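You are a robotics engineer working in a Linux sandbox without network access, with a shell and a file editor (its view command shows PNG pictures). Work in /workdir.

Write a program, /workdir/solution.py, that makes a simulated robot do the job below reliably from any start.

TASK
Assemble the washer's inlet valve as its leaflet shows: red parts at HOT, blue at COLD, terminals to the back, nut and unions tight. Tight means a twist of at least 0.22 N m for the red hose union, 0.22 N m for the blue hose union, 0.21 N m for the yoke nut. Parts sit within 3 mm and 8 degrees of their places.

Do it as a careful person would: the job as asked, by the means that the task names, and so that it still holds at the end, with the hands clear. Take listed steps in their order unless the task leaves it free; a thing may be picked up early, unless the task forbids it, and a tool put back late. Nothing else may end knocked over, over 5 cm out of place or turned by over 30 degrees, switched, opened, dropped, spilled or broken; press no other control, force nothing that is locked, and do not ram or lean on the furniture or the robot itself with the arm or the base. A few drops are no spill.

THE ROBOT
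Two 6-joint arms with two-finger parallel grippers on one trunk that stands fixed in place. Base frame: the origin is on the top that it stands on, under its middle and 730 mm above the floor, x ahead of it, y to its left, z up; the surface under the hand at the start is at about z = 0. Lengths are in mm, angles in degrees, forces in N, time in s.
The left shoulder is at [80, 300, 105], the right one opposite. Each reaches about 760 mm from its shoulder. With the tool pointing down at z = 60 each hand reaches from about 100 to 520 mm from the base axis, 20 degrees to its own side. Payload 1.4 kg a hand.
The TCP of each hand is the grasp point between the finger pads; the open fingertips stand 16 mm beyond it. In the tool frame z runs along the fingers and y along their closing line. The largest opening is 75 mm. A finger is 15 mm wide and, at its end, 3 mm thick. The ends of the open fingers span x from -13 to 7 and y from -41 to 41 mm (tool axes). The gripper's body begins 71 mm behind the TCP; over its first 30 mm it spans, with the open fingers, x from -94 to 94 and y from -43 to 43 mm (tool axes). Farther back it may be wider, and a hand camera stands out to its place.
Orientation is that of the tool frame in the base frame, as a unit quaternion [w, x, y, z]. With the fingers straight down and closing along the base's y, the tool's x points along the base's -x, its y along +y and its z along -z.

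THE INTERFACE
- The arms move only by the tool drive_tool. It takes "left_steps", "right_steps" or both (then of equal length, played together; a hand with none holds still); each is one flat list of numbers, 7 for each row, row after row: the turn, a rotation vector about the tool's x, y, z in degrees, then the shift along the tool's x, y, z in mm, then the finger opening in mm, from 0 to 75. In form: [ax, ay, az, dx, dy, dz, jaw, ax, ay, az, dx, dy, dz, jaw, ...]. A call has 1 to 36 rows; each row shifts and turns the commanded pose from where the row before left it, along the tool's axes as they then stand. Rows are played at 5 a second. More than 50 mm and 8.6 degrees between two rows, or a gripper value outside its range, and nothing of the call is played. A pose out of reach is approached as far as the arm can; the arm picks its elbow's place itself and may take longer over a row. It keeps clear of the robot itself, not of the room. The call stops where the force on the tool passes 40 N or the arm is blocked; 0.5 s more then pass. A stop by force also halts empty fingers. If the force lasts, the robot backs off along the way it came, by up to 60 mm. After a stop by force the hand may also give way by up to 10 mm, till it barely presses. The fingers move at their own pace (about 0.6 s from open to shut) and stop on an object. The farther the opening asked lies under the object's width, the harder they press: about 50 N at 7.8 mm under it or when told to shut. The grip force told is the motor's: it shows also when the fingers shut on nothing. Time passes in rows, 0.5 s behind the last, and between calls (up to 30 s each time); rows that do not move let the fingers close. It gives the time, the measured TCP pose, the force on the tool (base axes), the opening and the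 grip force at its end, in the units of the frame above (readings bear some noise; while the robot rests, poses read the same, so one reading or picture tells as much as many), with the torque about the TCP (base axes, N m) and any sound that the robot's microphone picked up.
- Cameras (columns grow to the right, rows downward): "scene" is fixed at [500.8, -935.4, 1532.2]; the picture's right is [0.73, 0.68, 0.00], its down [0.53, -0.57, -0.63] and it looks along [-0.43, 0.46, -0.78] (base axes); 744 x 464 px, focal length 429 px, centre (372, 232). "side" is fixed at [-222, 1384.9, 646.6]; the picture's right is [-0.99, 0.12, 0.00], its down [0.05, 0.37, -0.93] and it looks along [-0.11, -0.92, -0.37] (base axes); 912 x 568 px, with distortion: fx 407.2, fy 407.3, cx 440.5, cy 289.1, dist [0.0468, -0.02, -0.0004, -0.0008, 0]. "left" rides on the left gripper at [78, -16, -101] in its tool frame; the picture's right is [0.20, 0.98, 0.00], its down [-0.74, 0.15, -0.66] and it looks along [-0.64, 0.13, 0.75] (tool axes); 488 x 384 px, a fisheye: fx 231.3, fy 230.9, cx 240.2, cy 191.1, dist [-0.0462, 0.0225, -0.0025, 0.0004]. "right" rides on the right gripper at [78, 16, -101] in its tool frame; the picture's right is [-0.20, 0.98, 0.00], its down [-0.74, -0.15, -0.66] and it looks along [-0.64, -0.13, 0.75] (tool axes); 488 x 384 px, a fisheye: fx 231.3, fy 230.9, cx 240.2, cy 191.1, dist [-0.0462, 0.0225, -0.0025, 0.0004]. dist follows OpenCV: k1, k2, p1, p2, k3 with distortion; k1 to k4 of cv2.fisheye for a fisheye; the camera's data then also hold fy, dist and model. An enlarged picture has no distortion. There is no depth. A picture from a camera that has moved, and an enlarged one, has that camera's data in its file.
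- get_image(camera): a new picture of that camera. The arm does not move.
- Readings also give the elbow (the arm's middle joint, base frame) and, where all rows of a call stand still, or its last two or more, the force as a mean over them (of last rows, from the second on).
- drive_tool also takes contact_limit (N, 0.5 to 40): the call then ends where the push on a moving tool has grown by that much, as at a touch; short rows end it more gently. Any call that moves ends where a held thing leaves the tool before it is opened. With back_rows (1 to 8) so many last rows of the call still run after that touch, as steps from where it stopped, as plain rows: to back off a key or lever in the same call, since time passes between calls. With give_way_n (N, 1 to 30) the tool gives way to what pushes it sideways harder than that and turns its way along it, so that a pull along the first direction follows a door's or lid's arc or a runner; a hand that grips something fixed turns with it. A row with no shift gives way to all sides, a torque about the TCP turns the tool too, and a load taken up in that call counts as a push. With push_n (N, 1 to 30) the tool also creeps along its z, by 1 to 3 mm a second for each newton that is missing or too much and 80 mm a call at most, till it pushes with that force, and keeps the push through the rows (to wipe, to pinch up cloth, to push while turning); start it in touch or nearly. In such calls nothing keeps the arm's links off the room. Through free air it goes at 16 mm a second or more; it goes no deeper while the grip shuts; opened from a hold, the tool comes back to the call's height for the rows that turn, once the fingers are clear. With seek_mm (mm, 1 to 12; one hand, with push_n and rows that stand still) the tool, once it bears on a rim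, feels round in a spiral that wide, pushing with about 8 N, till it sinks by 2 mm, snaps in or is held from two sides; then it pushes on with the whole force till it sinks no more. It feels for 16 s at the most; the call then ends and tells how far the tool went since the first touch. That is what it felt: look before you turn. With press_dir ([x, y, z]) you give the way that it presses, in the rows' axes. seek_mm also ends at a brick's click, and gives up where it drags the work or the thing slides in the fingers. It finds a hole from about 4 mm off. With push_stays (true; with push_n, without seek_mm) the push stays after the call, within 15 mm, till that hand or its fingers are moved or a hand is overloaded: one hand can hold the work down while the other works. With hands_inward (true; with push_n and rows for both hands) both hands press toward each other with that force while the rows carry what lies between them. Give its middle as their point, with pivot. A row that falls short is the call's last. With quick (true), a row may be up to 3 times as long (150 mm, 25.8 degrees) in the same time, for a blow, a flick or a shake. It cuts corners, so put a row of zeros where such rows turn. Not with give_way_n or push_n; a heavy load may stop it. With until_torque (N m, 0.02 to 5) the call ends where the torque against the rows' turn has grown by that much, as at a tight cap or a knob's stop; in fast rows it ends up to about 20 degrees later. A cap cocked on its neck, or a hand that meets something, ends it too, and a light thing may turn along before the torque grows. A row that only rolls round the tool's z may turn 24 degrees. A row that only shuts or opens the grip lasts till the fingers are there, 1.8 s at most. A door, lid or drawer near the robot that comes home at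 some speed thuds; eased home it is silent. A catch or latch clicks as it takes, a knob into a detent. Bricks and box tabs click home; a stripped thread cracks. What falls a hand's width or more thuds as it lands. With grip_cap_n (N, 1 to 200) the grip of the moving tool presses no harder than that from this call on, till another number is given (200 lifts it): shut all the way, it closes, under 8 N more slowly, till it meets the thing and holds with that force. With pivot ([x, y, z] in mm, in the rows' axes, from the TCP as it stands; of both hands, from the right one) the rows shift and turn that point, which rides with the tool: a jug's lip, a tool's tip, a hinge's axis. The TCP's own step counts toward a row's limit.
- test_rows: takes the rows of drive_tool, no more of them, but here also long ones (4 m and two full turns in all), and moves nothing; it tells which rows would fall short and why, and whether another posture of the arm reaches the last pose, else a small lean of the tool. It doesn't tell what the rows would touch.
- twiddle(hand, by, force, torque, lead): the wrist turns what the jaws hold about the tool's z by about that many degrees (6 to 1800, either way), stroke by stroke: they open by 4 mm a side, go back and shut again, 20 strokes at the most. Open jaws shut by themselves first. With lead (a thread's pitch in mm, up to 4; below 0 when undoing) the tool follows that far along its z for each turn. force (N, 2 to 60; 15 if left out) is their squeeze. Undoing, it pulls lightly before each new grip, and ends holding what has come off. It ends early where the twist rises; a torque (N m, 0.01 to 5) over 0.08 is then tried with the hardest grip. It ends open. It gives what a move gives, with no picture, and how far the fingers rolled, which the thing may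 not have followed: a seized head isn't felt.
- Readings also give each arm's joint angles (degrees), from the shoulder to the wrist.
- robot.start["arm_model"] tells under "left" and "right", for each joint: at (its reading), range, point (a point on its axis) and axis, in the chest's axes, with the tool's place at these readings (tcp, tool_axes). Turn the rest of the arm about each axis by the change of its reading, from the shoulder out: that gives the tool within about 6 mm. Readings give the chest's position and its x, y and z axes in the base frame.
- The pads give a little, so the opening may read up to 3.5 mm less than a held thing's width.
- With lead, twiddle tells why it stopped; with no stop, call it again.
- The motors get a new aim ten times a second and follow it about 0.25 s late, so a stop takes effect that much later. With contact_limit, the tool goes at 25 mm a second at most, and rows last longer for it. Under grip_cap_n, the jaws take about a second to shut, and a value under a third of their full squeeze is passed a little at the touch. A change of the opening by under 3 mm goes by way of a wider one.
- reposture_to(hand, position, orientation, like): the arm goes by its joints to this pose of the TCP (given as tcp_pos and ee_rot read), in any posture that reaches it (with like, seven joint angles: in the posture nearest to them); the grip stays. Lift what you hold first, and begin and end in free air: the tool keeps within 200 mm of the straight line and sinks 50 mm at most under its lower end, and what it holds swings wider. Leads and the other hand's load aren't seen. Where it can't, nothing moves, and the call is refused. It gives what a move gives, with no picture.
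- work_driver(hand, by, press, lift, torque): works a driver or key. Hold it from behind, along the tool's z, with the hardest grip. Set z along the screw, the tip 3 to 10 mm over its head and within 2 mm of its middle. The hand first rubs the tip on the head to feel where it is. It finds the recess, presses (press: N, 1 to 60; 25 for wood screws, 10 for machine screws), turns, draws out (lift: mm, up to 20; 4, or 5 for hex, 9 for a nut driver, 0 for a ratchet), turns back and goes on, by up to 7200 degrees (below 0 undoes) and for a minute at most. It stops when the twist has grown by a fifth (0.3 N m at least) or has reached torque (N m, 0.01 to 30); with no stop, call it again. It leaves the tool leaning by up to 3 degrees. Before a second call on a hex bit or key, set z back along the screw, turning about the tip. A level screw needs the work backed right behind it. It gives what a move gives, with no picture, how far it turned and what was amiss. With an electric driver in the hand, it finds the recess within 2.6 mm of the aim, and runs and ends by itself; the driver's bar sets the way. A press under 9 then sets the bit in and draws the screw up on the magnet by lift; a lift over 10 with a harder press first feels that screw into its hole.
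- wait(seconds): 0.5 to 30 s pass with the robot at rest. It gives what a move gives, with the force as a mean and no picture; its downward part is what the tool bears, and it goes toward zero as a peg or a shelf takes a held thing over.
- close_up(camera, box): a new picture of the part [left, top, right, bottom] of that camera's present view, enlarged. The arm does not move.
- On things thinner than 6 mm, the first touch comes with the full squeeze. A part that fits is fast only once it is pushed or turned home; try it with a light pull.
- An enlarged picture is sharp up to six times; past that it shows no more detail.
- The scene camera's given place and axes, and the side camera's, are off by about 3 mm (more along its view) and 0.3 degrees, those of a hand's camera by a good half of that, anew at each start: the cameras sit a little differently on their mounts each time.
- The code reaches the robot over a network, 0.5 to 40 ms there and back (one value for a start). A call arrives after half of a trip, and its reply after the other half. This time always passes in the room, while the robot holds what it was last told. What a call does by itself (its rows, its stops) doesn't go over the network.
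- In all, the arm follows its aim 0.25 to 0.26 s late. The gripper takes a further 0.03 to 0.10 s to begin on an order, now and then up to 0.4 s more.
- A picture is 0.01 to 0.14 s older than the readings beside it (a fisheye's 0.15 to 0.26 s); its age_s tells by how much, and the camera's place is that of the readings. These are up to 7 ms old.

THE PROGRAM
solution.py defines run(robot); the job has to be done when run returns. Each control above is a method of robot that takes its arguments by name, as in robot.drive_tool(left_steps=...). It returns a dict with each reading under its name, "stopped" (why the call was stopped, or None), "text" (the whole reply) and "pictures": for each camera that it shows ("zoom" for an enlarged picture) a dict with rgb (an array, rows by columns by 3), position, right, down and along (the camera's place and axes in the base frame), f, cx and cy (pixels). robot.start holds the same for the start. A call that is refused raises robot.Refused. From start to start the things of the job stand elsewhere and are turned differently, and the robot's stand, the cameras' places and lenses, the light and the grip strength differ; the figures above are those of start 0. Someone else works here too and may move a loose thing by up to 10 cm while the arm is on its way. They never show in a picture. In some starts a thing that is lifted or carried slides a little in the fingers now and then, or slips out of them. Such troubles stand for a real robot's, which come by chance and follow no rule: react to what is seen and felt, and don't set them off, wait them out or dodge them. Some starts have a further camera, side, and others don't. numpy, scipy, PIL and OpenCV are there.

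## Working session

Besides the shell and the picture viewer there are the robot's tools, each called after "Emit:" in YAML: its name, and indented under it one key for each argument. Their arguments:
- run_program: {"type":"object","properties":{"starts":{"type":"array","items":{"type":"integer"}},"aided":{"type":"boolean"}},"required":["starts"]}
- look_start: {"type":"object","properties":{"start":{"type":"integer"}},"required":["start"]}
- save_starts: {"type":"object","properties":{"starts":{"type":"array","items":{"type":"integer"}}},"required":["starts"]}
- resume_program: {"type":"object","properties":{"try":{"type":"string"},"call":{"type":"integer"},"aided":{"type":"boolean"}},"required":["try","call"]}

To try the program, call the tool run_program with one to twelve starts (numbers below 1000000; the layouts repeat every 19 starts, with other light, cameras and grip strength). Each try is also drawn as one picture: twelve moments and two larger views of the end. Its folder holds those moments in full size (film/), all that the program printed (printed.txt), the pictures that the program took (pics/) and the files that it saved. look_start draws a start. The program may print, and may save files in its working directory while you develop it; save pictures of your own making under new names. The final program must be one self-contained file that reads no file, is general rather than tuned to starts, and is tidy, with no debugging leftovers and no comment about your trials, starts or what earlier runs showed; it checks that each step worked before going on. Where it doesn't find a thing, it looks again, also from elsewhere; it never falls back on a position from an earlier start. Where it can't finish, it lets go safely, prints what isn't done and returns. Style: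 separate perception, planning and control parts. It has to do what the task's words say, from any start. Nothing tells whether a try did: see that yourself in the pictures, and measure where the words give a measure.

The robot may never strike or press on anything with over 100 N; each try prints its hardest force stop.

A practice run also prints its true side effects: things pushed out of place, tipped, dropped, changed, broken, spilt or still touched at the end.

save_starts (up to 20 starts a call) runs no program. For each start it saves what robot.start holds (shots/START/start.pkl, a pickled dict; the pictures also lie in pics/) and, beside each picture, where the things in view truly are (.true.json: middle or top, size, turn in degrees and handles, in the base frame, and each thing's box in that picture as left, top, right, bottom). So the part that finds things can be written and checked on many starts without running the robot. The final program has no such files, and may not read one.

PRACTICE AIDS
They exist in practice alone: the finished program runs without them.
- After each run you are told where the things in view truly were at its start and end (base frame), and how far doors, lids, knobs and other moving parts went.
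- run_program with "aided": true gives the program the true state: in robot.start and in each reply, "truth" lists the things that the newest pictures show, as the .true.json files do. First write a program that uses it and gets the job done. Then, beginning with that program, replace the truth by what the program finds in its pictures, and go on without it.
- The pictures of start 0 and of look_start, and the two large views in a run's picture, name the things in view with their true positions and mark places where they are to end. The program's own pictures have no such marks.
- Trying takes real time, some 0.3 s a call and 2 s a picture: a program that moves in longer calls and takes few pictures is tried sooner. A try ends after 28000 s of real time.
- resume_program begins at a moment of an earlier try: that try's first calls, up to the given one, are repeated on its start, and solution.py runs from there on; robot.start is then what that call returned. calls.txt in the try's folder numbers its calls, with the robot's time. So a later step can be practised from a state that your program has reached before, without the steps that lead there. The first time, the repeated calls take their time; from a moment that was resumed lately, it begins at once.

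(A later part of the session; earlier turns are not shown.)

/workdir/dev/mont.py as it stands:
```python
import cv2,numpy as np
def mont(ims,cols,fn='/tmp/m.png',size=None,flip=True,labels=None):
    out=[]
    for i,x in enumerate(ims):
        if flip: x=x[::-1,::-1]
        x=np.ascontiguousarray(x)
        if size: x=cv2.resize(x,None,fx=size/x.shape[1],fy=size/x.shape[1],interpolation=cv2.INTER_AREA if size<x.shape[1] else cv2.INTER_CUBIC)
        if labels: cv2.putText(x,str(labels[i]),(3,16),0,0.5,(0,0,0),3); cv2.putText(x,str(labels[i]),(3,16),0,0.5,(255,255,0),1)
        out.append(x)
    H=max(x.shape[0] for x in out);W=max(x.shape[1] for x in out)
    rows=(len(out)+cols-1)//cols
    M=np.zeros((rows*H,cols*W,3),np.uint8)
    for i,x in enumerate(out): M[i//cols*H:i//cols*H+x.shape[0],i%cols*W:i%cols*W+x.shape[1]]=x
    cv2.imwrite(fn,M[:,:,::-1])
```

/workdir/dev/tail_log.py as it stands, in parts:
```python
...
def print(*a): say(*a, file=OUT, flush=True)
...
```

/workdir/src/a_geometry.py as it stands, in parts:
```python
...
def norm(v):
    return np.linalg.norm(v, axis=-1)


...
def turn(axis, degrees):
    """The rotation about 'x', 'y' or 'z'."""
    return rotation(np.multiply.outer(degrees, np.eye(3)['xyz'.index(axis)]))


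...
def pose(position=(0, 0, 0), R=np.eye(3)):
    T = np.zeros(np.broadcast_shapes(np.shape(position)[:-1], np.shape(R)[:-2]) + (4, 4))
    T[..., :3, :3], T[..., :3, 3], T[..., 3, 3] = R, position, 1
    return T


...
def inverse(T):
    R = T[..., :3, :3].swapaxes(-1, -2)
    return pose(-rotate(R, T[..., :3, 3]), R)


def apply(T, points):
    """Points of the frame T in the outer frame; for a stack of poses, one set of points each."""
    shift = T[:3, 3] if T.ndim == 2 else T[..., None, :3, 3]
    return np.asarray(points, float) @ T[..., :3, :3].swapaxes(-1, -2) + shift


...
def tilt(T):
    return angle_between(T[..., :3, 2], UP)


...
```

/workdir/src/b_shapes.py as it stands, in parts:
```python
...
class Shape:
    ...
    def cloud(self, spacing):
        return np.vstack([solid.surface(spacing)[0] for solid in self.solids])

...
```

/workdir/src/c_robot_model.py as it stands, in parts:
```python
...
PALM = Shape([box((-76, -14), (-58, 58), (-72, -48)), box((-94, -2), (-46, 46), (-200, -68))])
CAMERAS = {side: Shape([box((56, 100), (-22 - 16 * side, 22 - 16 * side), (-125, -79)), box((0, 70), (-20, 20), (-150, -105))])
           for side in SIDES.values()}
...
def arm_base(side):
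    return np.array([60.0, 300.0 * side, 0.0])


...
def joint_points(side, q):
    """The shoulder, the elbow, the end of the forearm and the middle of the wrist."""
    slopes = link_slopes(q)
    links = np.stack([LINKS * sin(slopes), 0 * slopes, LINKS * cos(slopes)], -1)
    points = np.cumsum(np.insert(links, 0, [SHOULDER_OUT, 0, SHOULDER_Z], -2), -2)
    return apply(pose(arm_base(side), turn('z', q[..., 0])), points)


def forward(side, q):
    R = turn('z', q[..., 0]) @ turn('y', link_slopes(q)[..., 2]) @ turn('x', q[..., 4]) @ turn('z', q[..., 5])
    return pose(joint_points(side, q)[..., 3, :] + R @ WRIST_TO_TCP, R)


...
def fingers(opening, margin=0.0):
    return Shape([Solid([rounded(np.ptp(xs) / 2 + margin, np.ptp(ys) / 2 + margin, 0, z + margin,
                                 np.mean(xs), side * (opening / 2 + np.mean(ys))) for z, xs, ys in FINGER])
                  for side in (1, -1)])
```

Emit:
run_program:
  starts: [0,2,3,7,8,10,15,5]
  aided: true

```text
start 0: the program ran to its end; ended at 1489 s after 1007 calls; force stops 0; side effects: none; picture: runs/027_start0/film.png
truly, at the start (base frame, mm): diaphragm middle [455.0, 284.0, 20.0], turned -36.0 degrees; plunger middle [325.0, 370.0, 26.0], turned 4.0 degrees; plunger guide middle [389.0, 226.0, 35.0], turned 58.0 degrees; red coil middle [423.0, -367.0, 29.0], turned 56.0 degrees; strainer middle [501.0, 231.0, 28.0], turned -145.0 degrees; hose washer middle [289.0, 210.0, 22.0], turned -90.0 degrees; diaphragm middle [204.0, -210.0, 14.0], turned 95.0 degrees; plunger middle [219.0, -300.0, 26.0], turned -147.0 degrees; plunger guide middle [503.0, -315.0, 35.0], turned -152.0 degrees; blue coil middle [401.0, 397.0, 29.0], turned 174.0 degrees; strainer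 middle [300.0, -319.0, 28.0], turned -165.0 degrees; hose washer middle [289.0, -170.0, 22.0], turned -90.0 degrees; coil yoke middle [279.0, 95.0, 22.0], turned -90.0 degrees; red hose union middle [409.0, -291.0, 35.0], turned -130.0 degrees; blue hose union middle [195.0, 231.0, 28.0], turned 125.0 degrees; yoke nut middle [275.0, -17.0, 21.0], turned -105.0 degrees
truly, at the end (base frame, mm): diaphragm middle [451.0, 60.0, 48.0], turned -41.0 degrees; plunger middle [450.0, 60.0, 62.0], turned -35.0 degrees; plunger guide middle [451.0, 59.0, 71.0], turned 71.0 degrees; red coil middle [459.0, 58.0, 69.0], turned -92.0 degrees; strainer middle [390.0, 64.0, 64.0], turned -172.0 degrees; hose washer middle [391.0, 65.0, 72.0], turned -32.0 degrees; diaphragm middle [449.0, -21.0, 48.0], turned 18.0 degrees; plunger guide middle [449.0, -21.0, 71.0], turned -142.0 degrees; blue coil middle [456.0, -21.0, 69.0], turned -93.0 degrees; coil yoke middle [450.0, 19.0, 88.0], turned -92.0 degrees; red hose union middle [390.0, 65.0, 82.0], turned 7.0 degrees; blue hose union middle [390.0, -25.0, 82.0], turned 145.0 degrees; yoke nut middle [450.0, 20.0, 99.0], turned -150.0 degrees; dryer ball middle [282.0, -611.0, 26.0], turned -176.0 degrees; dryer ball middle [360.0, -652.0, 26.0], turned -35.0 degrees; dryer ball middle [287.0, -697.0, 26.0], turned 137.0 degrees

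start 2: the program ran to its end; ended at 2107 s after 1186 calls; force stops 0; side effects: none; picture: runs/027_start2/film.png
truly, at the start (base frame, mm): diaphragm middle [501.0, 227.0, 20.0], turned -56.0 degrees; plunger middle [441.0, 174.0, 26.0], turned 0.0 degrees; plunger guide middle [222.0, 223.0, 35.0], turned -136.0 degrees; red coil middle [185.0, 11.0, 17.0], turned -123.0 degrees; strainer middle [250.0, 349.0, 28.0], turned -170.0 degrees; hose washer middle [289.0, 210.0, 22.0], turned -90.0 degrees; diaphragm middle [377.0, -372.0, 20.0], turned -69.0 degrees; plunger middle [519.0, -195.0, 26.0], turned 110.0 degrees; plunger guide middle [294.0, -359.0, 35.0], turned -114.0 degrees; blue coil middle [469.0, 357.0, 29.0], turned -80.0 degrees; strainer middle [271.0, -122.0, 28.0], turned -62.0 degrees; hose washer middle [289.0, -170.0, 22.0], turned -90.0 degrees; coil yoke middle [279.0, 95.0, 22.0], turned -90.0 degrees; red hose union middle [235.0, -236.0, 35.0], turned -109.0 degrees; blue hose union middle [311.0, 264.0, 35.0], turned 127.0 degrees; yoke nut middle [204.0, -130.0, 13.0], turned 58.0 degrees
truly, at the end (base frame, mm): diaphragm middle [452.0, 58.0, 48.0], turned 144.0 degrees; plunger middle [452.0, 58.0, 62.0], turned 2.0 degrees; plunger guide middle [452.0, 58.0, 71.0], turned -162.0 degrees; red coil middle [460.0, 57.0, 69.0], turned -91.0 degrees; strainer middle [391.0, 64.0, 64.0], turned 129.0 degrees; hose washer middle [391.0, 64.0, 72.0], turned -122.0 degrees; diaphragm middle [451.0, -22.0, 48.0], turned 24.0 degrees; plunger middle [451.0, -22.0, 62.0], turned 111.0 degrees; plunger guide middle [451.0, -21.0, 71.0], turned -90.0 degrees; blue coil middle [459.0, -21.0, 69.0], turned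 -90.0 degrees; strainer middle [391.0, -27.0, 64.0], turned -53.0 degrees; hose washer middle [391.0, -26.0, 72.0], turned -49.0 degrees; coil yoke middle [452.0, 18.0, 88.0], turned -91.0 degrees; red hose union middle [391.0, 64.0, 82.0], turned -15.0 degrees; blue hose union middle [391.0, -26.0, 82.0], turned 7.0 degrees; yoke nut middle [451.0, 19.0, 98.0], turned 46.0 degrees

start 3: the program ran to its end; ended at 734 s after 594 calls; force stops 5, the hardest at 51 N; side effects: none; picture: runs/027_start3/film.png
truly, at the start (base frame, mm): diaphragm middle [520.0, 190.0, 20.0], turned -179.0 degrees; plunger middle [333.0, 254.0, 26.0], turned -38.0 degrees; plunger guide middle [175.0, 30.0, 13.0], turned -116.0 degrees; red coil middle [348.0, -261.0, 29.0], turned -90.0 degrees; strainer middle [497.0, 270.0, 28.0], turned 7.0 degrees; hose washer middle [289.0, 110.0, 22.0], turned -90.0 degrees; diaphragm middle [479.0, -476.0, 20.0], turned -22.0 degrees; plunger middle [399.0, -427.0, 26.0], turned 53.0 degrees; plunger guide middle [566.0, -380.0, 23.0], turned -11.0 degrees; blue coil middle [188.0, 213.0, 22.0], turned -157.0 degrees; strainer middle [292.0, -390.0, 28.0], turned -73.0 degrees; hose washer middle [289.0, -270.0, 22.0], turned -90.0 degrees; coil yoke middle [279.0, -5.0, 22.0], turned -90.0 degrees; red hose union middle [263.0, -447.0, 35.0], turned 141.0 degrees; blue hose union middle [195.0, 126.0, 28.0], turned 56.0 degrees; yoke nut middle [239.0, -137.0, 21.0], turned 177.0 degrees
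truly, at the end (base frame, mm): diaphragm middle [302.0, 172.0, 56.0], turned -151.0 degrees; plunger middle [303.0, 172.0, 70.0], turned 23.0 degrees; plunger guide middle [223.0, -101.0, 35.0], turned 170.0 degrees; red coil middle [344.0, -252.0, 29.0], turned -89.0 degrees; strainer middle [489.0, 280.0, 28.0], turned 7.0 degrees; hose washer middle [280.0, 121.0, 22.0], turned -41.0 degrees; plunger middle [266.0, -180.0, 17.0], turned 107.0 degrees; plunger guide middle [566.0, -380.0, 23.0], turned -11.0 degrees; blue coil middle [182.0, 217.0, 23.0], turned -152.0 degrees; strainer middle [288.0, -381.0, 28.0], turned -73.0 degrees; hose washer middle [284.0, -261.0, 22.0], turned -90.0 degrees; coil yoke middle [271.0, 4.0, 22.0], turned -82.0 degrees; red hose union middle [259.0, -439.0, 35.0], turned 142.0 degrees; blue hose union middle [189.0, 131.0, 23.0], turned 73.0 degrees; yoke nut middle [200.0, -134.0, 14.0], turned 149.0 degrees; valve body middle [333.0, 135.0, 67.0], turned -17.0 degrees

start 7: the program ran to its end; ended at 673 s after 437 calls; force stops 2, the hardest at 49 N; side effects: none; picture: runs/027_start7/film.png
truly, at the start (base frame, mm): diaphragm middle [492.0, 388.0, 20.0], turned 32.0 degrees; plunger middle [335.0, 374.0, 26.0], turned 54.0 degrees; plunger guide middle [169.0, 201.0, 13.0], turned -103.0 degrees; red coil middle [511.0, -341.0, 29.0], turned -62.0 degrees; strainer middle [561.0, 256.0, 16.0], turned 17.0 degrees; hose washer middle [289.0, 210.0, 22.0], turned -90.0 degrees; diaphragm middle [386.0, -134.0, 20.0], turned 7.0 degrees; plunger middle [257.0, -195.0, 26.0], turned -179.0 degrees; plunger guide middle [435.0, -370.0, 35.0], turned 57.0 degrees; blue coil middle [297.0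, -62.0, 29.0], turned -9.0 degrees; strainer middle [241.0, -129.0, 28.0], turned -145.0 degrees; hose washer middle [289.0, -170.0, 22.0], turned -90.0 degrees; coil yoke middle [279.0, 95.0, 22.0], turned -90.0 degrees; red hose union middle [339.0, -273.0, 35.0], turned -12.0 degrees; blue hose union middle [134.0, 347.0, 15.0], turned -48.0 degrees; yoke nut middle [193.0, -73.0, 9.0], turned -111.0 degrees
truly, at the end (base frame, mm): diaphragm middle [449.0, 61.0, 52.0], turned 13.0 degrees; plunger middle [449.0, 66.0, 65.0], turned 49.0 degrees; plunger guide middle [261.0, -1.0, 35.0], turned 106.0 degrees; red coil middle [511.0, -342.0, 29.0], turned -62.0 degrees; strainer middle [561.0, 256.0, 16.0], turned 17.0 degrees; hose washer middle [289.0, 210.0, 22.0], turned -90.0 degrees; diaphragm middle [449.0, -20.0, 48.0], turned 10.0 degrees; plunger guide middle [435.0, -370.0, 35.0], turned 57.0 degrees; blue coil middle [297.0, -62.0, 29.0], turned -9.0 degrees; strainer middle [241.0, -129.0, 28.0], turned -145.0 degrees; hose washer middle [289.0, -170.0, 22.0], turned -90.0 degrees; coil yoke middle [279.0, 95.0, 22.0], turned -90.0 degrees; red hose union middle [339.0, -273.0, 35.0], turned -12.0 degrees; blue hose union middle [134.0, 347.0, 15.0], turned -48.0 degrees; yoke nut middle [193.0, -73.0, 9.0], turned -111.0 degrees; dryer ball middle [282.0, -611.0, 26.0], turned -176.0 degrees

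start 8: the program did not end by itself; ended at 2 s after 2 calls; force stops 0; side effects: none; picture: runs/027_start8/film.png
truly, at the start (base frame, mm): diaphragm middle [231.0, 232.0, 20.0], turned 20.0 degrees; plunger middle [424.0, 328.0, 26.0], turned 61.0 degrees; plunger guide middle [426.0, 393.0, 35.0], turned -24.0 degrees; red coil middle [400.0, -315.0, 29.0], turned -104.0 degrees; strainer middle [234.0, 325.0, 28.0], turned -31.0 degrees; hose washer middle [289.0, 210.0, 22.0], turned -90.0 degrees; diaphragm middle [409.0, -128.0, 20.0], turned 103.0 degrees; plunger middle [315.0, -115.0, 26.0], turned -43.0 degrees; plunger guide middle [533.0, -235.0, 35.0], turned -97.0 degrees; blue coil middle [181.0, 60.0, 20.0], turned 126.0 degrees; strainer middle [224.0, -280.0, 28.0], turned 134.0 degrees; hose washer middle [289.0, -170.0, 22.0], turned -90.0 degrees; coil yoke middle [279.0, 95.0, 22.0], turned -90.0 degrees; red hose union middle [296.0, -333.0, 35.0], turned 86.0 degrees; blue hose union middle [390.0, 269.0, 35.0], turned -15.0 degrees; valve body middle [422.0, 20.0, 60.0], turned -90.0 degrees
truly, at the end (base frame, mm): diaphragm middle [231.0, 232.0, 20.0], turned 20.0 degrees; plunger middle [424.0, 328.0, 26.0], turned 61.0 degrees; plunger guide middle [426.0, 393.0, 35.0], turned -24.0 degrees; red coil middle [400.0, -315.0, 29.0], turned -104.0 degrees; strainer middle [234.0, 325.0, 28.0], turned -31.0 degrees; hose washer middle [289.0, 210.0, 22.0], turned -90.0 degrees; diaphragm middle [409.0, -128.0, 20.0], turned 103.0 degrees; plunger middle [315.0, -115.0, 26.0], turned -43.0 degrees; plunger guide middle [533.0, -235.0, 35.0], turned -97.0 degrees; blue coil middle [181.0, 60.0, 20.0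], turned 126.0 degrees; strainer middle [224.0, -280.0, 28.0], turned 134.0 degrees; hose washer middle [289.0, -170.0, 22.0], turned -90.0 degrees; coil yoke middle [279.0, 95.0, 22.0], turned -90.0 degrees; red hose union middle [296.0, -333.0, 35.0], turned 86.0 degrees; blue hose union middle [390.0, 269.0, 35.0], turned -15.0 degrees; yoke nut middle [201.0, -167.0, 14.0], turned -86.0 degrees

start 10: the program ran to its end; ended at 1312 s after 873 calls; force stops 0; side effects: none; picture: runs/027_start10/film.png
truly, at the start (base frame, mm): diaphragm middle [517.0, 352.0, 11.0], turned -39.0 degrees; plunger middle [286.0, 262.0, 26.0], turned -26.0 degrees; plunger guide middle [140.0, 154.0, 23.0], turned -137.0 degrees; red coil middle [266.0, -349.0, 29.0], turned -90.0 degrees; strainer middle [236.0, 278.0, 28.0], turned 158.0 degrees; diaphragm middle [282.0, -187.0, 20.0], turned 159.0 degrees; plunger middle [463.0, -198.0, 26.0], turned 134.0 degrees; plunger guide middle [208.0, -278.0, 35.0], turned 23.0 degrees; blue coil middle [406.0, 300.0, 29.0], turned -63.0 degrees; strainer middle [476.0, -164.0, 28.0], turned -52.0 degrees; hose washer middle [239.0, -220.0, 22.0], turned -90.0 degrees; coil yoke middle [229.0, 45.0, 22.0], turned -90.0 degrees; red hose union middle [329.0, -385.0, 35.0], turned -176.0 degrees; blue hose union middle [412.0, 198.0, 35.0], turned 36.0 degrees; yoke nut middle [209.0, -160.0, 21.0], turned 106.0 degrees; valve body middle [372.0, -30.0, 60.0], turned -90.0 degrees
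truly, at the end (base frame, mm): diaphragm middle [401.0, 10.0, 48.0], turned -116.0 degrees; plunger middle [401.0, 10.0, 62.0], turned -32.0 degrees; plunger guide middle [401.0, 10.0, 71.0], turned -49.0 degrees; red coil middle [409.0, 10.0, 69.0], turned -92.0 degrees; strainer middle [340.0, 15.0, 64.0], turned 97.0 degrees; diaphragm middle [399.0, -70.0, 48.0], turned 155.0 degrees; plunger guide middle [399.0, -70.0, 71.0], turned 83.0 degrees; blue coil middle [407.0, -70.0, 69.0], turned -91.0 degrees; strainer middle [340.0, -74.0, 64.0], turned -26.0 degrees; coil yoke middle [400.0, -30.0, 88.0], turned -92.0 degrees; red hose union middle [340.0, 15.0, 82.0], turned -20.0 degrees; blue hose union middle [340.0, -75.0, 82.0], turned -7.0 degrees; yoke nut middle [400.0, -30.0, 99.0], turned 66.0 degrees; dryer ball middle [232.0, -661.0, 26.0], turned -176.0 degrees; dryer ball middle [310.0, -702.0, 26.0], turned -35.0 degrees; dryer ball middle [237.0, -747.0, 26.0], turned 137.0 degrees

start 15: the program ran to its end; ended at 412 s after 290 calls; force stops 0; side effects: none; picture: runs/027_start15/film.png
truly, at the start (base frame, mm): diaphragm middle [204.0, 126.0, 14.0], turned -97.0 degrees; plunger middle [460.0, 434.0, 26.0], turned 77.0 degrees; plunger guide middle [591.0, 304.0, 13.0], turned -81.0 degrees; red coil middle [406.0, -179.0, 29.0], turned 161.0 degrees; strainer middle [176.0, 324.0, 8.0], turned -90.0 degrees; hose washer middle [289.0, 210.0, 22.0], turned -90.0 degrees; diaphragm middle [352.0, -265.0, 20.0], turned -79.0 degrees; plunger middle [349.0, -162.0, 26.0], turned -98.0 degrees; plunger guide middle [241.0, -110.0, 35.0], turned -25.0 degrees; blue coil middle [480.0, 181.0, 29.0], turned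 17.0 degrees; strainer middle [306.0, -205.0, 28.0], turned 101.0 degrees; hose washer middle [289.0, -170.0, 22.0], turned -90.0 degrees; coil yoke middle [279.0, 95.0, 22.0], turned -90.0 degrees; red hose union middle [225.0, -253.0, 35.0], turned 45.0 degrees; blue hose union middle [195.0, 262.0, 28.0], turned -163.0 degrees; yoke nut middle [300.0, -17.0, 21.0], turned -81.0 degrees
truly, at the end (base frame, mm): diaphragm middle [449.0, 60.0, 48.0], turned -5.0 degrees; plunger middle [449.0, 60.0, 62.0], turned 42.0 degrees; plunger guide middle [591.0, 304.0, 13.0], turned -81.0 degrees; red coil middle [406.0, -179.0, 29.0], turned 161.0 degrees; strainer middle [176.0, 324.0, 8.0], turned -90.0 degrees; hose washer middle [289.0, 210.0, 22.0], turned -90.0 degrees; diaphragm middle [450.0, -20.0, 48.0], turned 0.0 degrees; plunger guide middle [241.0, -110.0, 35.0], turned -25.0 degrees; blue coil middle [480.0, 181.0, 29.0], turned 17.0 degrees; strainer middle [306.0, -205.0, 28.0], turned 101.0 degrees; hose washer middle [289.0, -170.0, 22.0], turned -90.0 degrees; coil yoke middle [279.0, 95.0, 22.0], turned -90.0 degrees; red hose union middle [225.0, -253.0, 35.0], turned 45.0 degrees; blue hose union middle [195.0, 262.0, 28.0], turned -163.0 degrees; yoke nut middle [300.0, -17.0, 21.0], turned -81.0 degrees; dryer ball middle [282.0, -611.0, 26.0], turned -176.0 degrees

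start 5: the program ran to its end; ended at 1396 s after 886 calls; force stops 0; side effects: none; picture: runs/027_start5/film.png
truly, at the start (base frame, mm): diaphragm middle [172.0, 203.0, 20.0], turned 45.0 degrees; plunger middle [312.0, 455.0, 26.0], turned 177.0 degrees; plunger guide middle [295.0, 287.0, 35.0], turned -127.0 degrees; red coil middle [521.0, -253.0, 17.0], turned 119.0 degrees; strainer middle [481.0, 439.0, 28.0], turned -52.0 degrees; hose washer middle [239.0, 260.0, 22.0], turned -90.0 degrees; diaphragm middle [141.0, -66.0, 8.0], turned -53.0 degrees; plunger middle [409.0, -207.0, 26.0], turned -38.0 degrees; plunger guide middle [396.0, -265.0, 35.0], turned -112.0 degrees; blue coil middle [262.0, 408.0, 29.0], turned -84.0 degrees; strainer middle [173.0, 100.0, 28.0], turned -62.0 degrees; coil yoke middle [229.0, 145.0, 22.0], turned -90.0 degrees; red hose union middle [192.0, -209.0, 35.0], turned -175.0 degrees; blue hose union middle [341.0, 395.0, 35.0], turned -61.0 degrees; yoke nut middle [244.0, 30.0, 21.0], turned -151.0 degrees; valve body middle [372.0, 70.0, 60.0], turned -90.0 degrees
truly, at the end (base frame, mm): diaphragm middle [401.0, 110.0, 48.0], turned 117.0 degrees; plunger middle [401.0, 109.0, 62.0], turned 130.0 degrees; plunger guide middle [402.0, 109.0, 71.0], turned -126.0 degrees; red coil middle [410.0, 109.0, 69.0], turned -91.0 degrees; strainer middle [340.0, 114.0, 64.0], turned -115.0 degrees; hose washer middle [340.0, 115.0, 72.0], turned -111.0 degrees; diaphragm middle [400.0, 30.0, 48.0], turned -54.0 degrees; plunger guide middle [400.0, 30.0, 71.0], turned -55.0 degrees; blue coil middle [408.0, 30.0, 69.0], turned -91.0 degrees; strainer middle [340.0, 24.0, 64.0], turned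 -48.0 degrees; coil yoke middle [401.0, 70.0, 88.0], turned -92.0 degrees; red hose union middle [340.0, 115.0, 82.0], turned 2.0 degrees; blue hose union middle [340.0, 25.0, 82.0], turned -70.0 degrees; yoke nut middle [400.0, 70.0, 99.0], turned 180.0 degrees; dryer ball middle [232.0, -561.0, 26.0], turned -176.0 degrees; dryer ball middle [310.0, -602.0, 26.0], turned -35.0 degrees
```

```bash
cd /workdir; cat runs/027_start8/printed.txt | tail -5; tail -3 runs/027_start8/out.txt; for s in 0 2 3 5 7 10 15; do echo "START $s"; grep -v "^ \|^==" runs/027_start$s/out.txt | cut -c1-200; done; dmesg 2>/dev/null | tail -3; free -m
```

```text
    fit get_bearings valve [0] 0.83 [11.69 -4.92 -7.71  3.14  0.81  2.48]
START 0
hose union at COLD: there is no clear way
The valve is assembled.
end call 1007 t 1489.4 real 2009 cpu 229 pics 297
START 2
plunger guide at HOT: it does not go in
coil at HOT: it is not where it was
hose union at COLD: it does not go in
hose union at COLD: it does not go in
hose union at COLD: it does not go in
The valve is assembled.
end call 1186 t 2106.9 real 3128 cpu 329 pics 360
START 3
plunger guide at HOT: there is no clear way
plunger guide at HOT: the plunger under it is out of place
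plunger at HOT: it is not where it was
plunger at HOT: the diaphragm under it is out of place
diaphragm at HOT: it is not where it was
diaphragm at HOT: it is not in the hand as it should be
diaphragm at HOT: stopped in row 11 (right hand): the force on the tool passed its limit at 40 N (the readings are from after the stop); the commanded pose is now the measured one
diaphragm at HOT: it is not where it was
diaphragm at HOT: it is not where it was
diaphragm at HOT: it is not where it was
diaphragm at HOT: stopped in row 21 (right hand): the force on the tool passed its limit at 40 N (the readings are from after the stop); the commanded pose is now the measured one
diaphragm at HOT: stopped in row 10 (left hand): the force on the tool passed its limit at 51 N (the readings are from after the stop); the commanded pose is now the measured one
Not done: diaphragm at HOT, plunger at HOT, plunger guide at HOT, plunger guide at COLD, coil at HOT, coil at COLD, yoke, yoke nut, strainer at HOT, strainer at COLD, washer at HOT, washer at COLD, ho
end call 594 t 734.0 real 1050 cpu 282 pics 347
START 5
hose union at HOT: it does not go in
The valve is assembled.
end call 886 t 1396.0 real 1921 cpu 223 pics 288
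START 7
plunger guide at HOT: the grip failed
plunger guide at HOT: the grip failed
plunger guide at HOT: the grip failed
plunger guide at HOT: the grip failed
plunger guide at HOT: the grip failed
plunger guide at HOT: the grip failed
plunger guide at HOT: the grip failed
plunger guide at HOT: it does not go in
Not done: plunger guide at HOT, plunger guide at COLD, coil at HOT, coil at COLD, yoke, yoke nut, strainer at HOT, strainer at COLD, washer at HOT, washer at COLD, hose union at HOT, hose union at COL
end call 437 t 672.9 real 965 cpu 183 pics 176
START 10
The valve is assembled.
end call 873 t 1312.0 real 1741 cpu 212 pics 277
START 15
plunger guide at HOT: there is no way to take it
plunger guide at HOT: there is no way to take it
plunger guide at HOT: there is no way to take it
plunger guide at HOT: there is no way to take it
plunger guide at HOT: there is no way to take it
plunger guide at HOT: there is no way to take it
plunger guide at HOT: there is no way to take it
plunger guide at HOT: there is no way to take it
Not done: plunger guide at HOT, plunger guide at COLD, coil at HOT, coil at COLD, yoke, yoke nut, strainer at HOT, strainer at COLD, washer at HOT, washer at COLD, hose union at HOT, hose union at COL
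end call 290 t 412.0 real 675 cpu 177 pics 162
               total        used        free      shared  buff/cache   available
Mem:            3984         341        3493          13         381        3643
Swap:              0           0           0
```

```bash
cd /workdir; awk '/^== plunger guide at HOT/{p=1} p' runs/027_start7/out.txt | grep -v "anchor left" | cut -c1-170 | awk 'NR<26 || (NR>78 && NR<150)'
```

```text
== plunger guide at HOT call 216 t 305.0 real 510 cpu 134 pics 122
   plan left staging at [178. 198.  16.] tilt 97 lean 60 stroke 0.0 [-85. -28. 152.  55. -41. -66.] [-79.  32.  94.  63. -35.  72.]
    recognise 122 [156. 203.  13.] ('plunger guide', array([179.8, 194.9,  16.6]), 97, 0.6) 0.2s
   plan left staging at [180. 195.  17.] tilt 97 lean 60 stroke 0.0 [-84. -27. 151.  54. -41. -65.] [-79.  31.  94.  63. -35.  72.]
    fit pick plunger guide [123] 0.64 [-1.9   3.56 -3.8  -2.03  1.02 -0.53]
      [223] drive_tool left hand out of reach, approached as far as the arm can: row 1 (row 1: the arm would meet the robot's body; short by 9.0 mm and 2.0 degrees)
    fit pick plunger guide [124] 0.63 [-0.16  0.2  -0.09 -0.51  0.12  0.02]
      [225] drive_tool left hand out of reach, approached as far as the arm can: row 1 (row 1: the arm would meet the robot's body; short by 16.0 mm and 3.0 degrees)
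     line pick [-0.79 -9.54 13.38  2.02  0.69 -1.21] F [ 6.4 -7.3 33.8] M [0.62 4.48 0.46] w 42.9 ff 0.1
      [226] drive_tool left hand out of reach, approached as far as the arm can: row 1 (row 1: the arm would meet the robot's body; short by 17.0 mm and 2.0 degrees)
     line pick [-0.79 -9.54 13.38  2.02  0.69 -1.21] F [ 5.4 -7.7 33.7] M [0.65 4.52 0.45] w 42.9 ff 0.0
      [227] drive_tool left hand out of reach, approached as far as the arm can: row 1 (row 1: the arm would meet the robot's body; short by 14.0 mm and 2.0 degrees)
     line pick [-0.79 -9.54 13.38  2.02  0.69 -1.21] F [ 5.8 -8.5 33.4] M [0.63 4.53 0.51] w 42.9 ff 0.1
      [228] drive_tool left hand out of reach, approached as far as the arm can: row 1 (row 1: the arm would meet the robot's body; short by 17.0 mm and 2.0 degrees)
     line pick [-0.79 -9.54 13.38  2.02  0.69 -1.21] F [ 7.2 -7.3 33.8] M [0.64 4.52 0.49] w 42.9 ff 0.2
      [229] drive_tool left hand out of reach, approached as far as the arm can: row 1 (row 1: the arm would meet the robot's body; short by 15.0 mm and 2.0 degrees)
     line pick [-0.79 -9.54 13.38  2.02  0.69 -1.21] F [ 7.1 -7.  34.1] M [0.68 4.52 0.48] w 42.9 ff 0.1
      [230] stopped: stopped in row 2 (left hand): the force on the tool passed its limit at 49 N (the readings are from after the 
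     shut F [-6.9 -2.5 17.7] M [0.1  0.1  0.04] w 7.4 ff 17.0
plunger guide at HOT: the grip failed
    recognise 126 [176. 199.  22.] ('plunger guide', array([178.4, 188.6,  15.7]), 97, 0.66) 0.7s
   survey done; missing [] 17 call 235 t 329.7 real 530 cpu 138 pics 127
== plunger guide at HOT call 235 t 329.7 real 530 cpu 138 pics 127
   plan left staging at [178. 189.  16.] tilt 97 lean 60 stroke 0.0 [-88. -25. 152.  53. -43. -61.] [-79.  31.  94.  63. -35.  72.]
    recognise 127 [157. 196.  13.] ('plunger guide', array([179.4, 187.2,  16.5]), 97, 0.56) 0.2s
     shut F [0.5 0.5 0.3] M [-0.02  0.03  0.  ] w 0.0 ff 20.4
plunger guide at HOT: the grip failed
    recognise 138 [167. 178.  22.] ('plunger guide', array([178.3, 187.8,  17.5]), 99, 0.61) 0.8s
   survey done; missing [] 17 call 283 t 384.4 real 579 cpu 148 pics 139
== plunger guide at HOT call 283 t 384.4 real 579 cpu 148 pics 139
   plan left staging at [178. 188.  18.] tilt 99 lean 65 stroke 0.0 [-87. -19. 148.  55. -42. -61.] [-79.  31.  94.  63. -35.  73.]
    recognise 139 [157. 196.  14.] ('plunger guide', array([179.3, 187.8,  16.7]), 97, 0.54) 0.2s
   plan left staging at [179. 188.  17.] tilt 97 lean 60 stroke 0.0 [-89. -19. 149.  55. -44. -63.] [-79.  31.  94.  63. -35.  72.]
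      [287] stopped: stopped in row 3 (left hand): the force on the tool passed its limit at 46 N (the readings are from after the 
    fit pick plunger guide [140] 0.65 [-0.62  0.24 -0.37  0.55 -0.18 -0.17]
      [289] stopped: touch
     line pick [ -3.46 -10.46  17.21  -0.38   2.2   -0.67] F [-0.5 -0.7  0. ] M [0.   0.21 0.01] w 30.0 ff 0.1
      [290] stopped: touch
     line pick [ -4.32 -10.25  16.87  -0.13   2.33  -0.91] F [2.1 0.8 2.1] M [0.07 0.43 0.04] w 30.0 ff 0.0
      [291] stopped: touch
     line pick [-4.67 -9.45 16.28 -0.05  2.56 -0.97] F [0.6 1.2 0.3] M [ 0.03  0.12 -0.02] w 30.0 ff 0.1
      [292] stopped: touch
      [292] drive_tool left hand out of reach, approached as far as the arm can: row 1 (row 1: the arm would meet the robot's body; short by 8.0 mm and 1.0 degrees)
     line pick [-4.21 -9.06 16.61  0.11  2.5  -0.79] F [1.8 0.9 0.9] M [0.06 0.45 0.05] w 30.0 ff 0.0
      [293] stopped: touch
      [293] drive_tool left hand out of reach, approached as far as the arm can: row 1 (row 1: the arm would meet the robot's body; short by 8.0 mm and 1.0 degrees)
     line pick [-4.62 -8.16 16.18  0.38  2.57 -0.79] F [1.9 2.6 1. ] M [0.01 0.4  0.02] w 30.0 ff 0.0
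     shut F [1.9 0.1 2.7] M [0.04 0.44 0.04] w 0.0 ff 29.1
plunger guide at HOT: the grip failed
    recognise 142 [167. 177.  22.] ('plunger guide', array([178.2, 188.1,  16.4]), 99, 0.57) 0.8s
   survey done; missing [] 17 call 299 t 404.1 real 596 cpu 151 pics 143
== plunger guide at HOT call 299 t 404.1 real 596 cpu 151 pics 143
   plan left staging at [178. 188.  16.] tilt 99 lean 70 stroke 0.0 [-74. -34. 152.  49. -31. -46.] [-79.  31.  94.  63. -35.  73.]
    recognise 143 [157. 196.  13.] ('plunger guide', array([180.5, 187. ,  16.8]), 97, 0.65) 0.2s
   plan left staging at [180. 187.  17.] tilt 97 lean 60 stroke 0.0 [-83. -37. 155.  49. -39. -53.] [-79.  31.  94.  63. -35.  72.]
      [303] drive_tool left hand out of reach, approached as far as the arm can: row 2 (row 2: the arm would meet the robot's body; short by 11.0 mm and 0.0 degrees)
    fit pick plunger guide [144] 0.68 [-0.6   0.66 -0.19  0.74 -0.02  0.45]
      [305] drive_tool left hand out of reach, approached as far as the arm can: row 1 (row 1: the arm would meet the robot's body; short by 10.0 mm and 1.0 degrees)
     line pick [-1.2  -4.61 19.33 -0.82 -0.09 -0.67] F [-1.6 -1.2  1. ] M [0.02 0.02 0.03] w 51.1 ff 0.2
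      [306] drive_tool left hand out of reach, approached as far as the arm can: row 1 (row 1: the arm would meet the robot's body; short by 20.0 mm and 1.0 degrees)
     line pick [-1.2  -4.61 19.23 -0.82 -0.09 -0.67] F [-1.2 -2.4  0.5] M [ 0.02 -0.01  0.02] w 51.1 ff 0.1
      [307] drive_tool left hand out of reach, approached as far as the arm can: row 1 (row 1: the arm would meet the robot's body; short by 20.0 mm and 1.0 degrees)
     line pick [-1.2  -4.61 19.23 -0.82 -0.09 -0.67] F [-1.  -2.1  0.7] M [0.   0.03 0.  ] w 51.1 ff 0.0
      [308] drive_tool left hand out of reach, approached as far as the arm can: row 1 (row 1: the arm would meet the robot's body; short by 21.0 mm and 1.0 degrees)
     line pick [-1.21 -4.51 19.23 -0.83 -0.09 -0.67] F [-1.2 -0.1  1.2] M [ 0.01 -0.01  0.02] w 51.1 ff 0.1
      [309] drive_tool left hand out of reach, approached as far as the arm can: row 1 (row 1: the arm would meet the robot's body; short by 18.0 mm and 1.0 degrees)
     line pick [-1.2  -4.5  19.25 -0.72 -0.12 -0.63] F [-1.5 -1.2  1.1] M [0.   0.03 0.05] w 51.1 ff 0.1
     shut F [-0.1 -1.8  0.4] M [ 0.03  0.03 -0.05] w 0.0 ff 11.9
plunger guide at HOT: the grip failed
    recognise 146 [168. 179.  22.] ('plunger guide', array([178.3, 188.6,  15.3]), 98, 0.61) 1.0s
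   survey done; missing [] 17 call 315 t 422.1 real 611 cpu 155 pics 147
== plunger guide at HOT call 315 t 422.1 real 611 cpu 155 pics 147
   plan left staging at [178. 189.  15.] tilt 98 lean 75 stroke 0.0 [-76. -16. 144.  55. -33. -52.] [-78.  31.  94.  62. -35.  73.]
    recognise 147 [157. 196.  12.] ('plunger guide', array([179.9, 188.2,  16.5]), 97, 0.6) 0.2s
   plan left staging at [180. 188.  16.] tilt 97 lean 65 stroke 0.0 [-84. -19. 148.  54. -40. -58.] [-79.  31.  94.  63. -35.  73.]
    recognise 148 [158. 195.  14.] ('plunger guide', array([179.4, 187.3,  16.7]), 97, 0.58) 0.4s
      [321] drive_tool left hand out of reach, approached as far as the arm can: row 2 (row 2: the arm would meet the robot's body; short by 5.0 mm and 0.0 degrees)
    fit pick plunger guide [149] 0.62 [ 0.04  0.8  -0.74  1.08 -0.14  0.24]
      [323] drive_tool left hand out of reach, approached as far as the arm can: row 1 (row 1: the arm would meet the robot's body; short by 13.0 mm and 1.0 degrees)
     line pick [-0.71 -4.51 11.6  -1.37  0.05 -0.44] F [-0.7 -3.7  5.2] M [0.13 0.69 0.19] w 29.6 ff 0.0
      [324] drive_tool left hand out of reach, approached as far as the arm can: row 1 (row 1: the arm would meet the robot's body; short by 11.0 mm and 1.0 degrees)
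     line pick [-0.71 -4.51 11.6  -1.37  0.05 -0.44] F [-0.8 -2.9  5.4] M [0.15 0.76 0.22] w 29.6 ff 0.1
      [325] drive_tool left hand out of reach, approached as far as the arm can: row 1 (row 1: the arm would meet the robot's body; short by 12.0 mm and 1.0 degrees)
     line pick [-0.73 -4.52 11.58 -1.49  0.12 -0.45] F [-0.8 -3.1  6. ] M [0.2  0.77 0.26] w 29.6 ff 0.0
      [326] drive_tool left hand out of reach, approached as far as the arm can: row 1 (row 1: the arm would meet the robot's body; short by 13.0 mm and 2.0 degrees)
     line pick [-0.73 -4.52 11.58 -1.49  0.12 -0.45] F [-0.9 -3.   5.1] M [0.17 0.74 0.23] w 29.6 ff 0.1
      [327] drive_tool left hand out of reach, approached as far as the arm can: row 1 (row 1: the arm would meet the robot's body; short by 14.0 mm and 2.0 degrees)
     line pick [-0.73 -4.52 11.58 -1.49  0.12 -0.45] F [-1.1 -1.9  5. ] M [0.15 0.76 0.26] w 29.6 ff 0.1
     shut F [-3.9 -3.3  8.7] M [0.04 0.01 0.07] w 17.6 ff 25.1
plunger guide at HOT: the grip failed
    recognise 151 [171. 176.  22.] ('plunger guide', array([182.3, 188. ,  15.4]), 98, 0.63) 1.0s
   survey done; missing [] 17 call 333 t 441.0 real 628 cpu 160 pics 152
== plunger guide at HOT call 333 t 441.0 real 628 cpu 160 pics 152
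   plan left staging at [182. 188.  15.] tilt 98 lean 75 stroke 0.0 [-65. -33. 151.  47. -23. -37.] [-78.  31.  94.  62. -35.  73.]
    recognise 152 [161. 196.  12.] ('plunger guide', array([182.3, 188.2,  16.4]), 97, 0.64) 0.2s
    recognise 153 [197. 173.  22.] None 9.7s
```

```bash
cd /workdir; ls runs/027_start7/film; cat > dev/w10.py <<'E'
from lib import *
for q in ([-84,-27,151,54,-41,-65],[-89,-19,149,55,-44,-63],[-83,-37,155,49,-39,-53],[-84,-19,148,54,-40,-58],[-65,-33,151,47,-23,-37]):
    q=np.array(q,float);T=forward(1,q);B=inverse(pose(arm_base(1),turn('z',q[0])))
    out=[]
    for n,s in (('fing',fingers(43)),('palm',PALM),('cam',CAMERAS[1])):
        P=apply(B@T,s.cloud(4));r=norm(P[:,:2]);i=r.argmin();out.append((n,P[i].round(),apply(inverse(B@T),P[i]).round()))
    print(q,apply(B,joint_points(1,q)).round()[1:].tolist(),out)
E
cd dev; python3 w10.py; grep -h "would meet" ../runs/027*/out.txt ../runs/026*/out.txt | wc -l;  grep -c "would meet" ../runs/02[67]*/out.txt; grep -h "out of reach" ../runs/02[67]*/out.txt | grep -v "would meet" | cut -c1-220 | head
```

```text
00_0s.png
01_26s.png
02_63s.png
03_91s.png
04_117s.png
05_159s.png
06_214s.png
07_263s.png
08_334s.png
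09_413s.png
10_541s.png
11_673s.png
[-84. -27. 151.  54. -41. -65.] [[-100.0, 0.0, 340.0], [137.0, 0.0, 253.0], [139.0, 0.0, 179.0]] [('fing', array([82., 57., 69.]), array([  7.,  44., -48.])), ('palm', array([ 81.,  -4., 155.]), array([  -3.,   46., -153.])), ('cam', array([ 77., -33.,  71.]), array([  69.,   20., -108.]))]
[-89. -19. 149.  55. -44. -63.] [[-66.0, 0.0, 355.0], [160.0, 0.0, 243.0], [154.0, 0.0, 169.0]] [('fing', array([83., 64., 72.]), array([  7.,  44., -48.])), ('palm', array([ 91.,  13., 138.]), array([  -2.,   46., -131.])), ('cam', array([ 73., -27.,  30.]), array([ 94.,   6., -80.]))]
[-83. -37. 155.  49. -39. -53.] [[-139.0, 0.0, 316.0], [106.0, 0.0, 254.0], [122.0, 0.0, 182.0]] [('fing', array([81., 63., 68.]), array([  7.,  44., -48.])), ('palm', array([ 59., -18., 181.]), array([  -2.,   46., -188.])), ('cam', array([ 62., -24.,  71.]), array([  69.,   20., -108.]))]
[-84. -19. 148.  54. -40. -58.] [[-66.0, 0.0, 355.0], [162.0, 0.0, 247.0], [158.0, 0.0, 173.0]] [('fing', array([89., 61., 73.]), array([  7.,  44., -48.])), ('palm', array([ 95.,  14., 142.]), array([  -2.,   46., -131.])), ('cam', array([ 73., -32.,  38.]), array([ 94.,   6., -80.]))]
[-65. -33. 151.  47. -23. -37.] [[-124.0, 0.0, 326.0], [121.0, 0.0, 264.0], [140.0, 0.0, 193.0]] [('fing', array([103.,  50.,  72.]), array([  7.,  44., -48.])), ('palm', array([ 74.,  -4., 209.]), array([  -2.,   43., -198.])), ('cam', array([ 54., -35., 117.]), array([  69.,   20., -133.]))]
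41
../runs/026_start12/out.txt:0
../runs/026_start16/out.txt:0
../runs/026_start4/out.txt:0
../runs/026_start5/out.txt:0
../runs/027_start0/out.txt:0
../runs/027_start10/out.txt:0
../runs/027_start15/out.txt:0
../runs/027_start2/out.txt:0
../runs/027_start3/out.txt:0
../runs/027_start5/out.txt:0
../runs/027_start7/out.txt:41
../runs/027_start8/out.txt:0
      [815] drive_tool left hand out of reach, approached as far as the arm can: row 1 (row 1: the arm can't take that pose from this posture; short by 0.0 mm and 3.0 degrees)
      [1179] drive_tool left hand out of reach, approached as far as the arm can: row 1 (row 1: the arm can't take that pose from this posture; short by 0.0 mm and 3.0 degrees)
      [593] drive_tool left hand out of reach, approached as far as the arm can: row 1 (row 1: joint 4 at its end (1 is at the shoulder); short by 22.0 mm and 6.0 degrees)
      [594] drive_tool left hand out of reach, approached as far as the arm can: row 1 (row 1: joint 4 at its end (1 is at the shoulder); short by 35.0 mm and 7.0 degrees)
```

View /workdir/runs/027_start7/film.png

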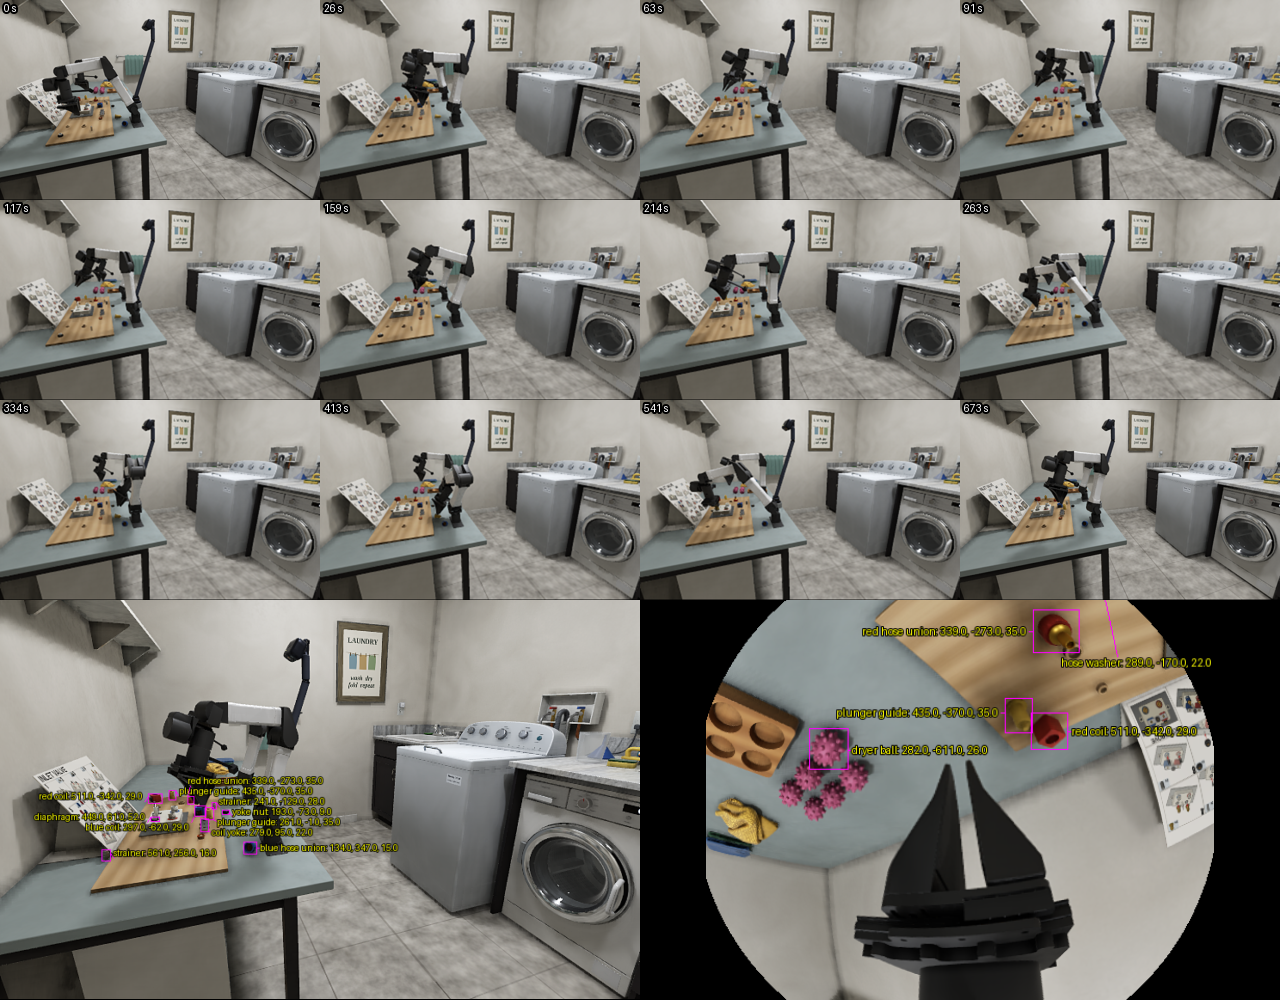

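```bash
cd /workdir; cat > dev/w10.py <<'E'
from lib import *
L=pickle.load(open('/workdir/runs/027_start7/log.pkl','rb'))['log']
for i in (123,124,140,144,149):
    e=L[i];T=e['tool'];P=apply(T,CAMERAS[1].solids[0].vertices);print(i,T[:3,3].round(),'lean',round(180-tilt(T)),'cam low',P[P[:,2].argsort()[:2]].round(),'cam',(T@e['mount'])[:3,3].round())
from PIL import Image
ims=[np.array(Image.open(f'/workdir/runs/027_start7/film/{n}.png').convert('RGB')) for n in ('08_334s','09_413s','11_673s')];print(ims[0].shape)
h,w=ims[0].shape[:2]
mont([cv2.resize(im[int(.3*h):int(.8*h),int(.3*w):int(.55*w)],None,fx=3,fy=3,interpolation=cv2.INTER_CUBIC) for im in ims],3,size=600)
E
cd dev; rm /tmp/m.png; python3 w10.py
```

```text
123 [146. 193.  34.] lean 38 cam low [[ 14. 181.  30.]
 [ 22. 223.  42.]] cam [ 24. 193.  65.]
124 [146. 193.  33.] lean 38 cam low [[ 13. 181.  30.]
 [ 22. 223.  42.]] cam [ 24. 193.  65.]
140 [143. 183.  39.] lean 42 cam low [[ 11. 186.  30.]
 [ 23. 224.  48.]] cam [ 20. 191.  67.]
144 [148. 191.  43.] lean 39 cam low [[ 15. 193.  37.]
 [ 28. 234.  46.]] cam [ 26. 206.  71.]
149 [148. 189.  34.] lean 39 cam low [[ 15. 185.  31.]
 [ 26. 224.  48.]] cam [ 26. 191.  67.]
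(400, 640, 3)
```

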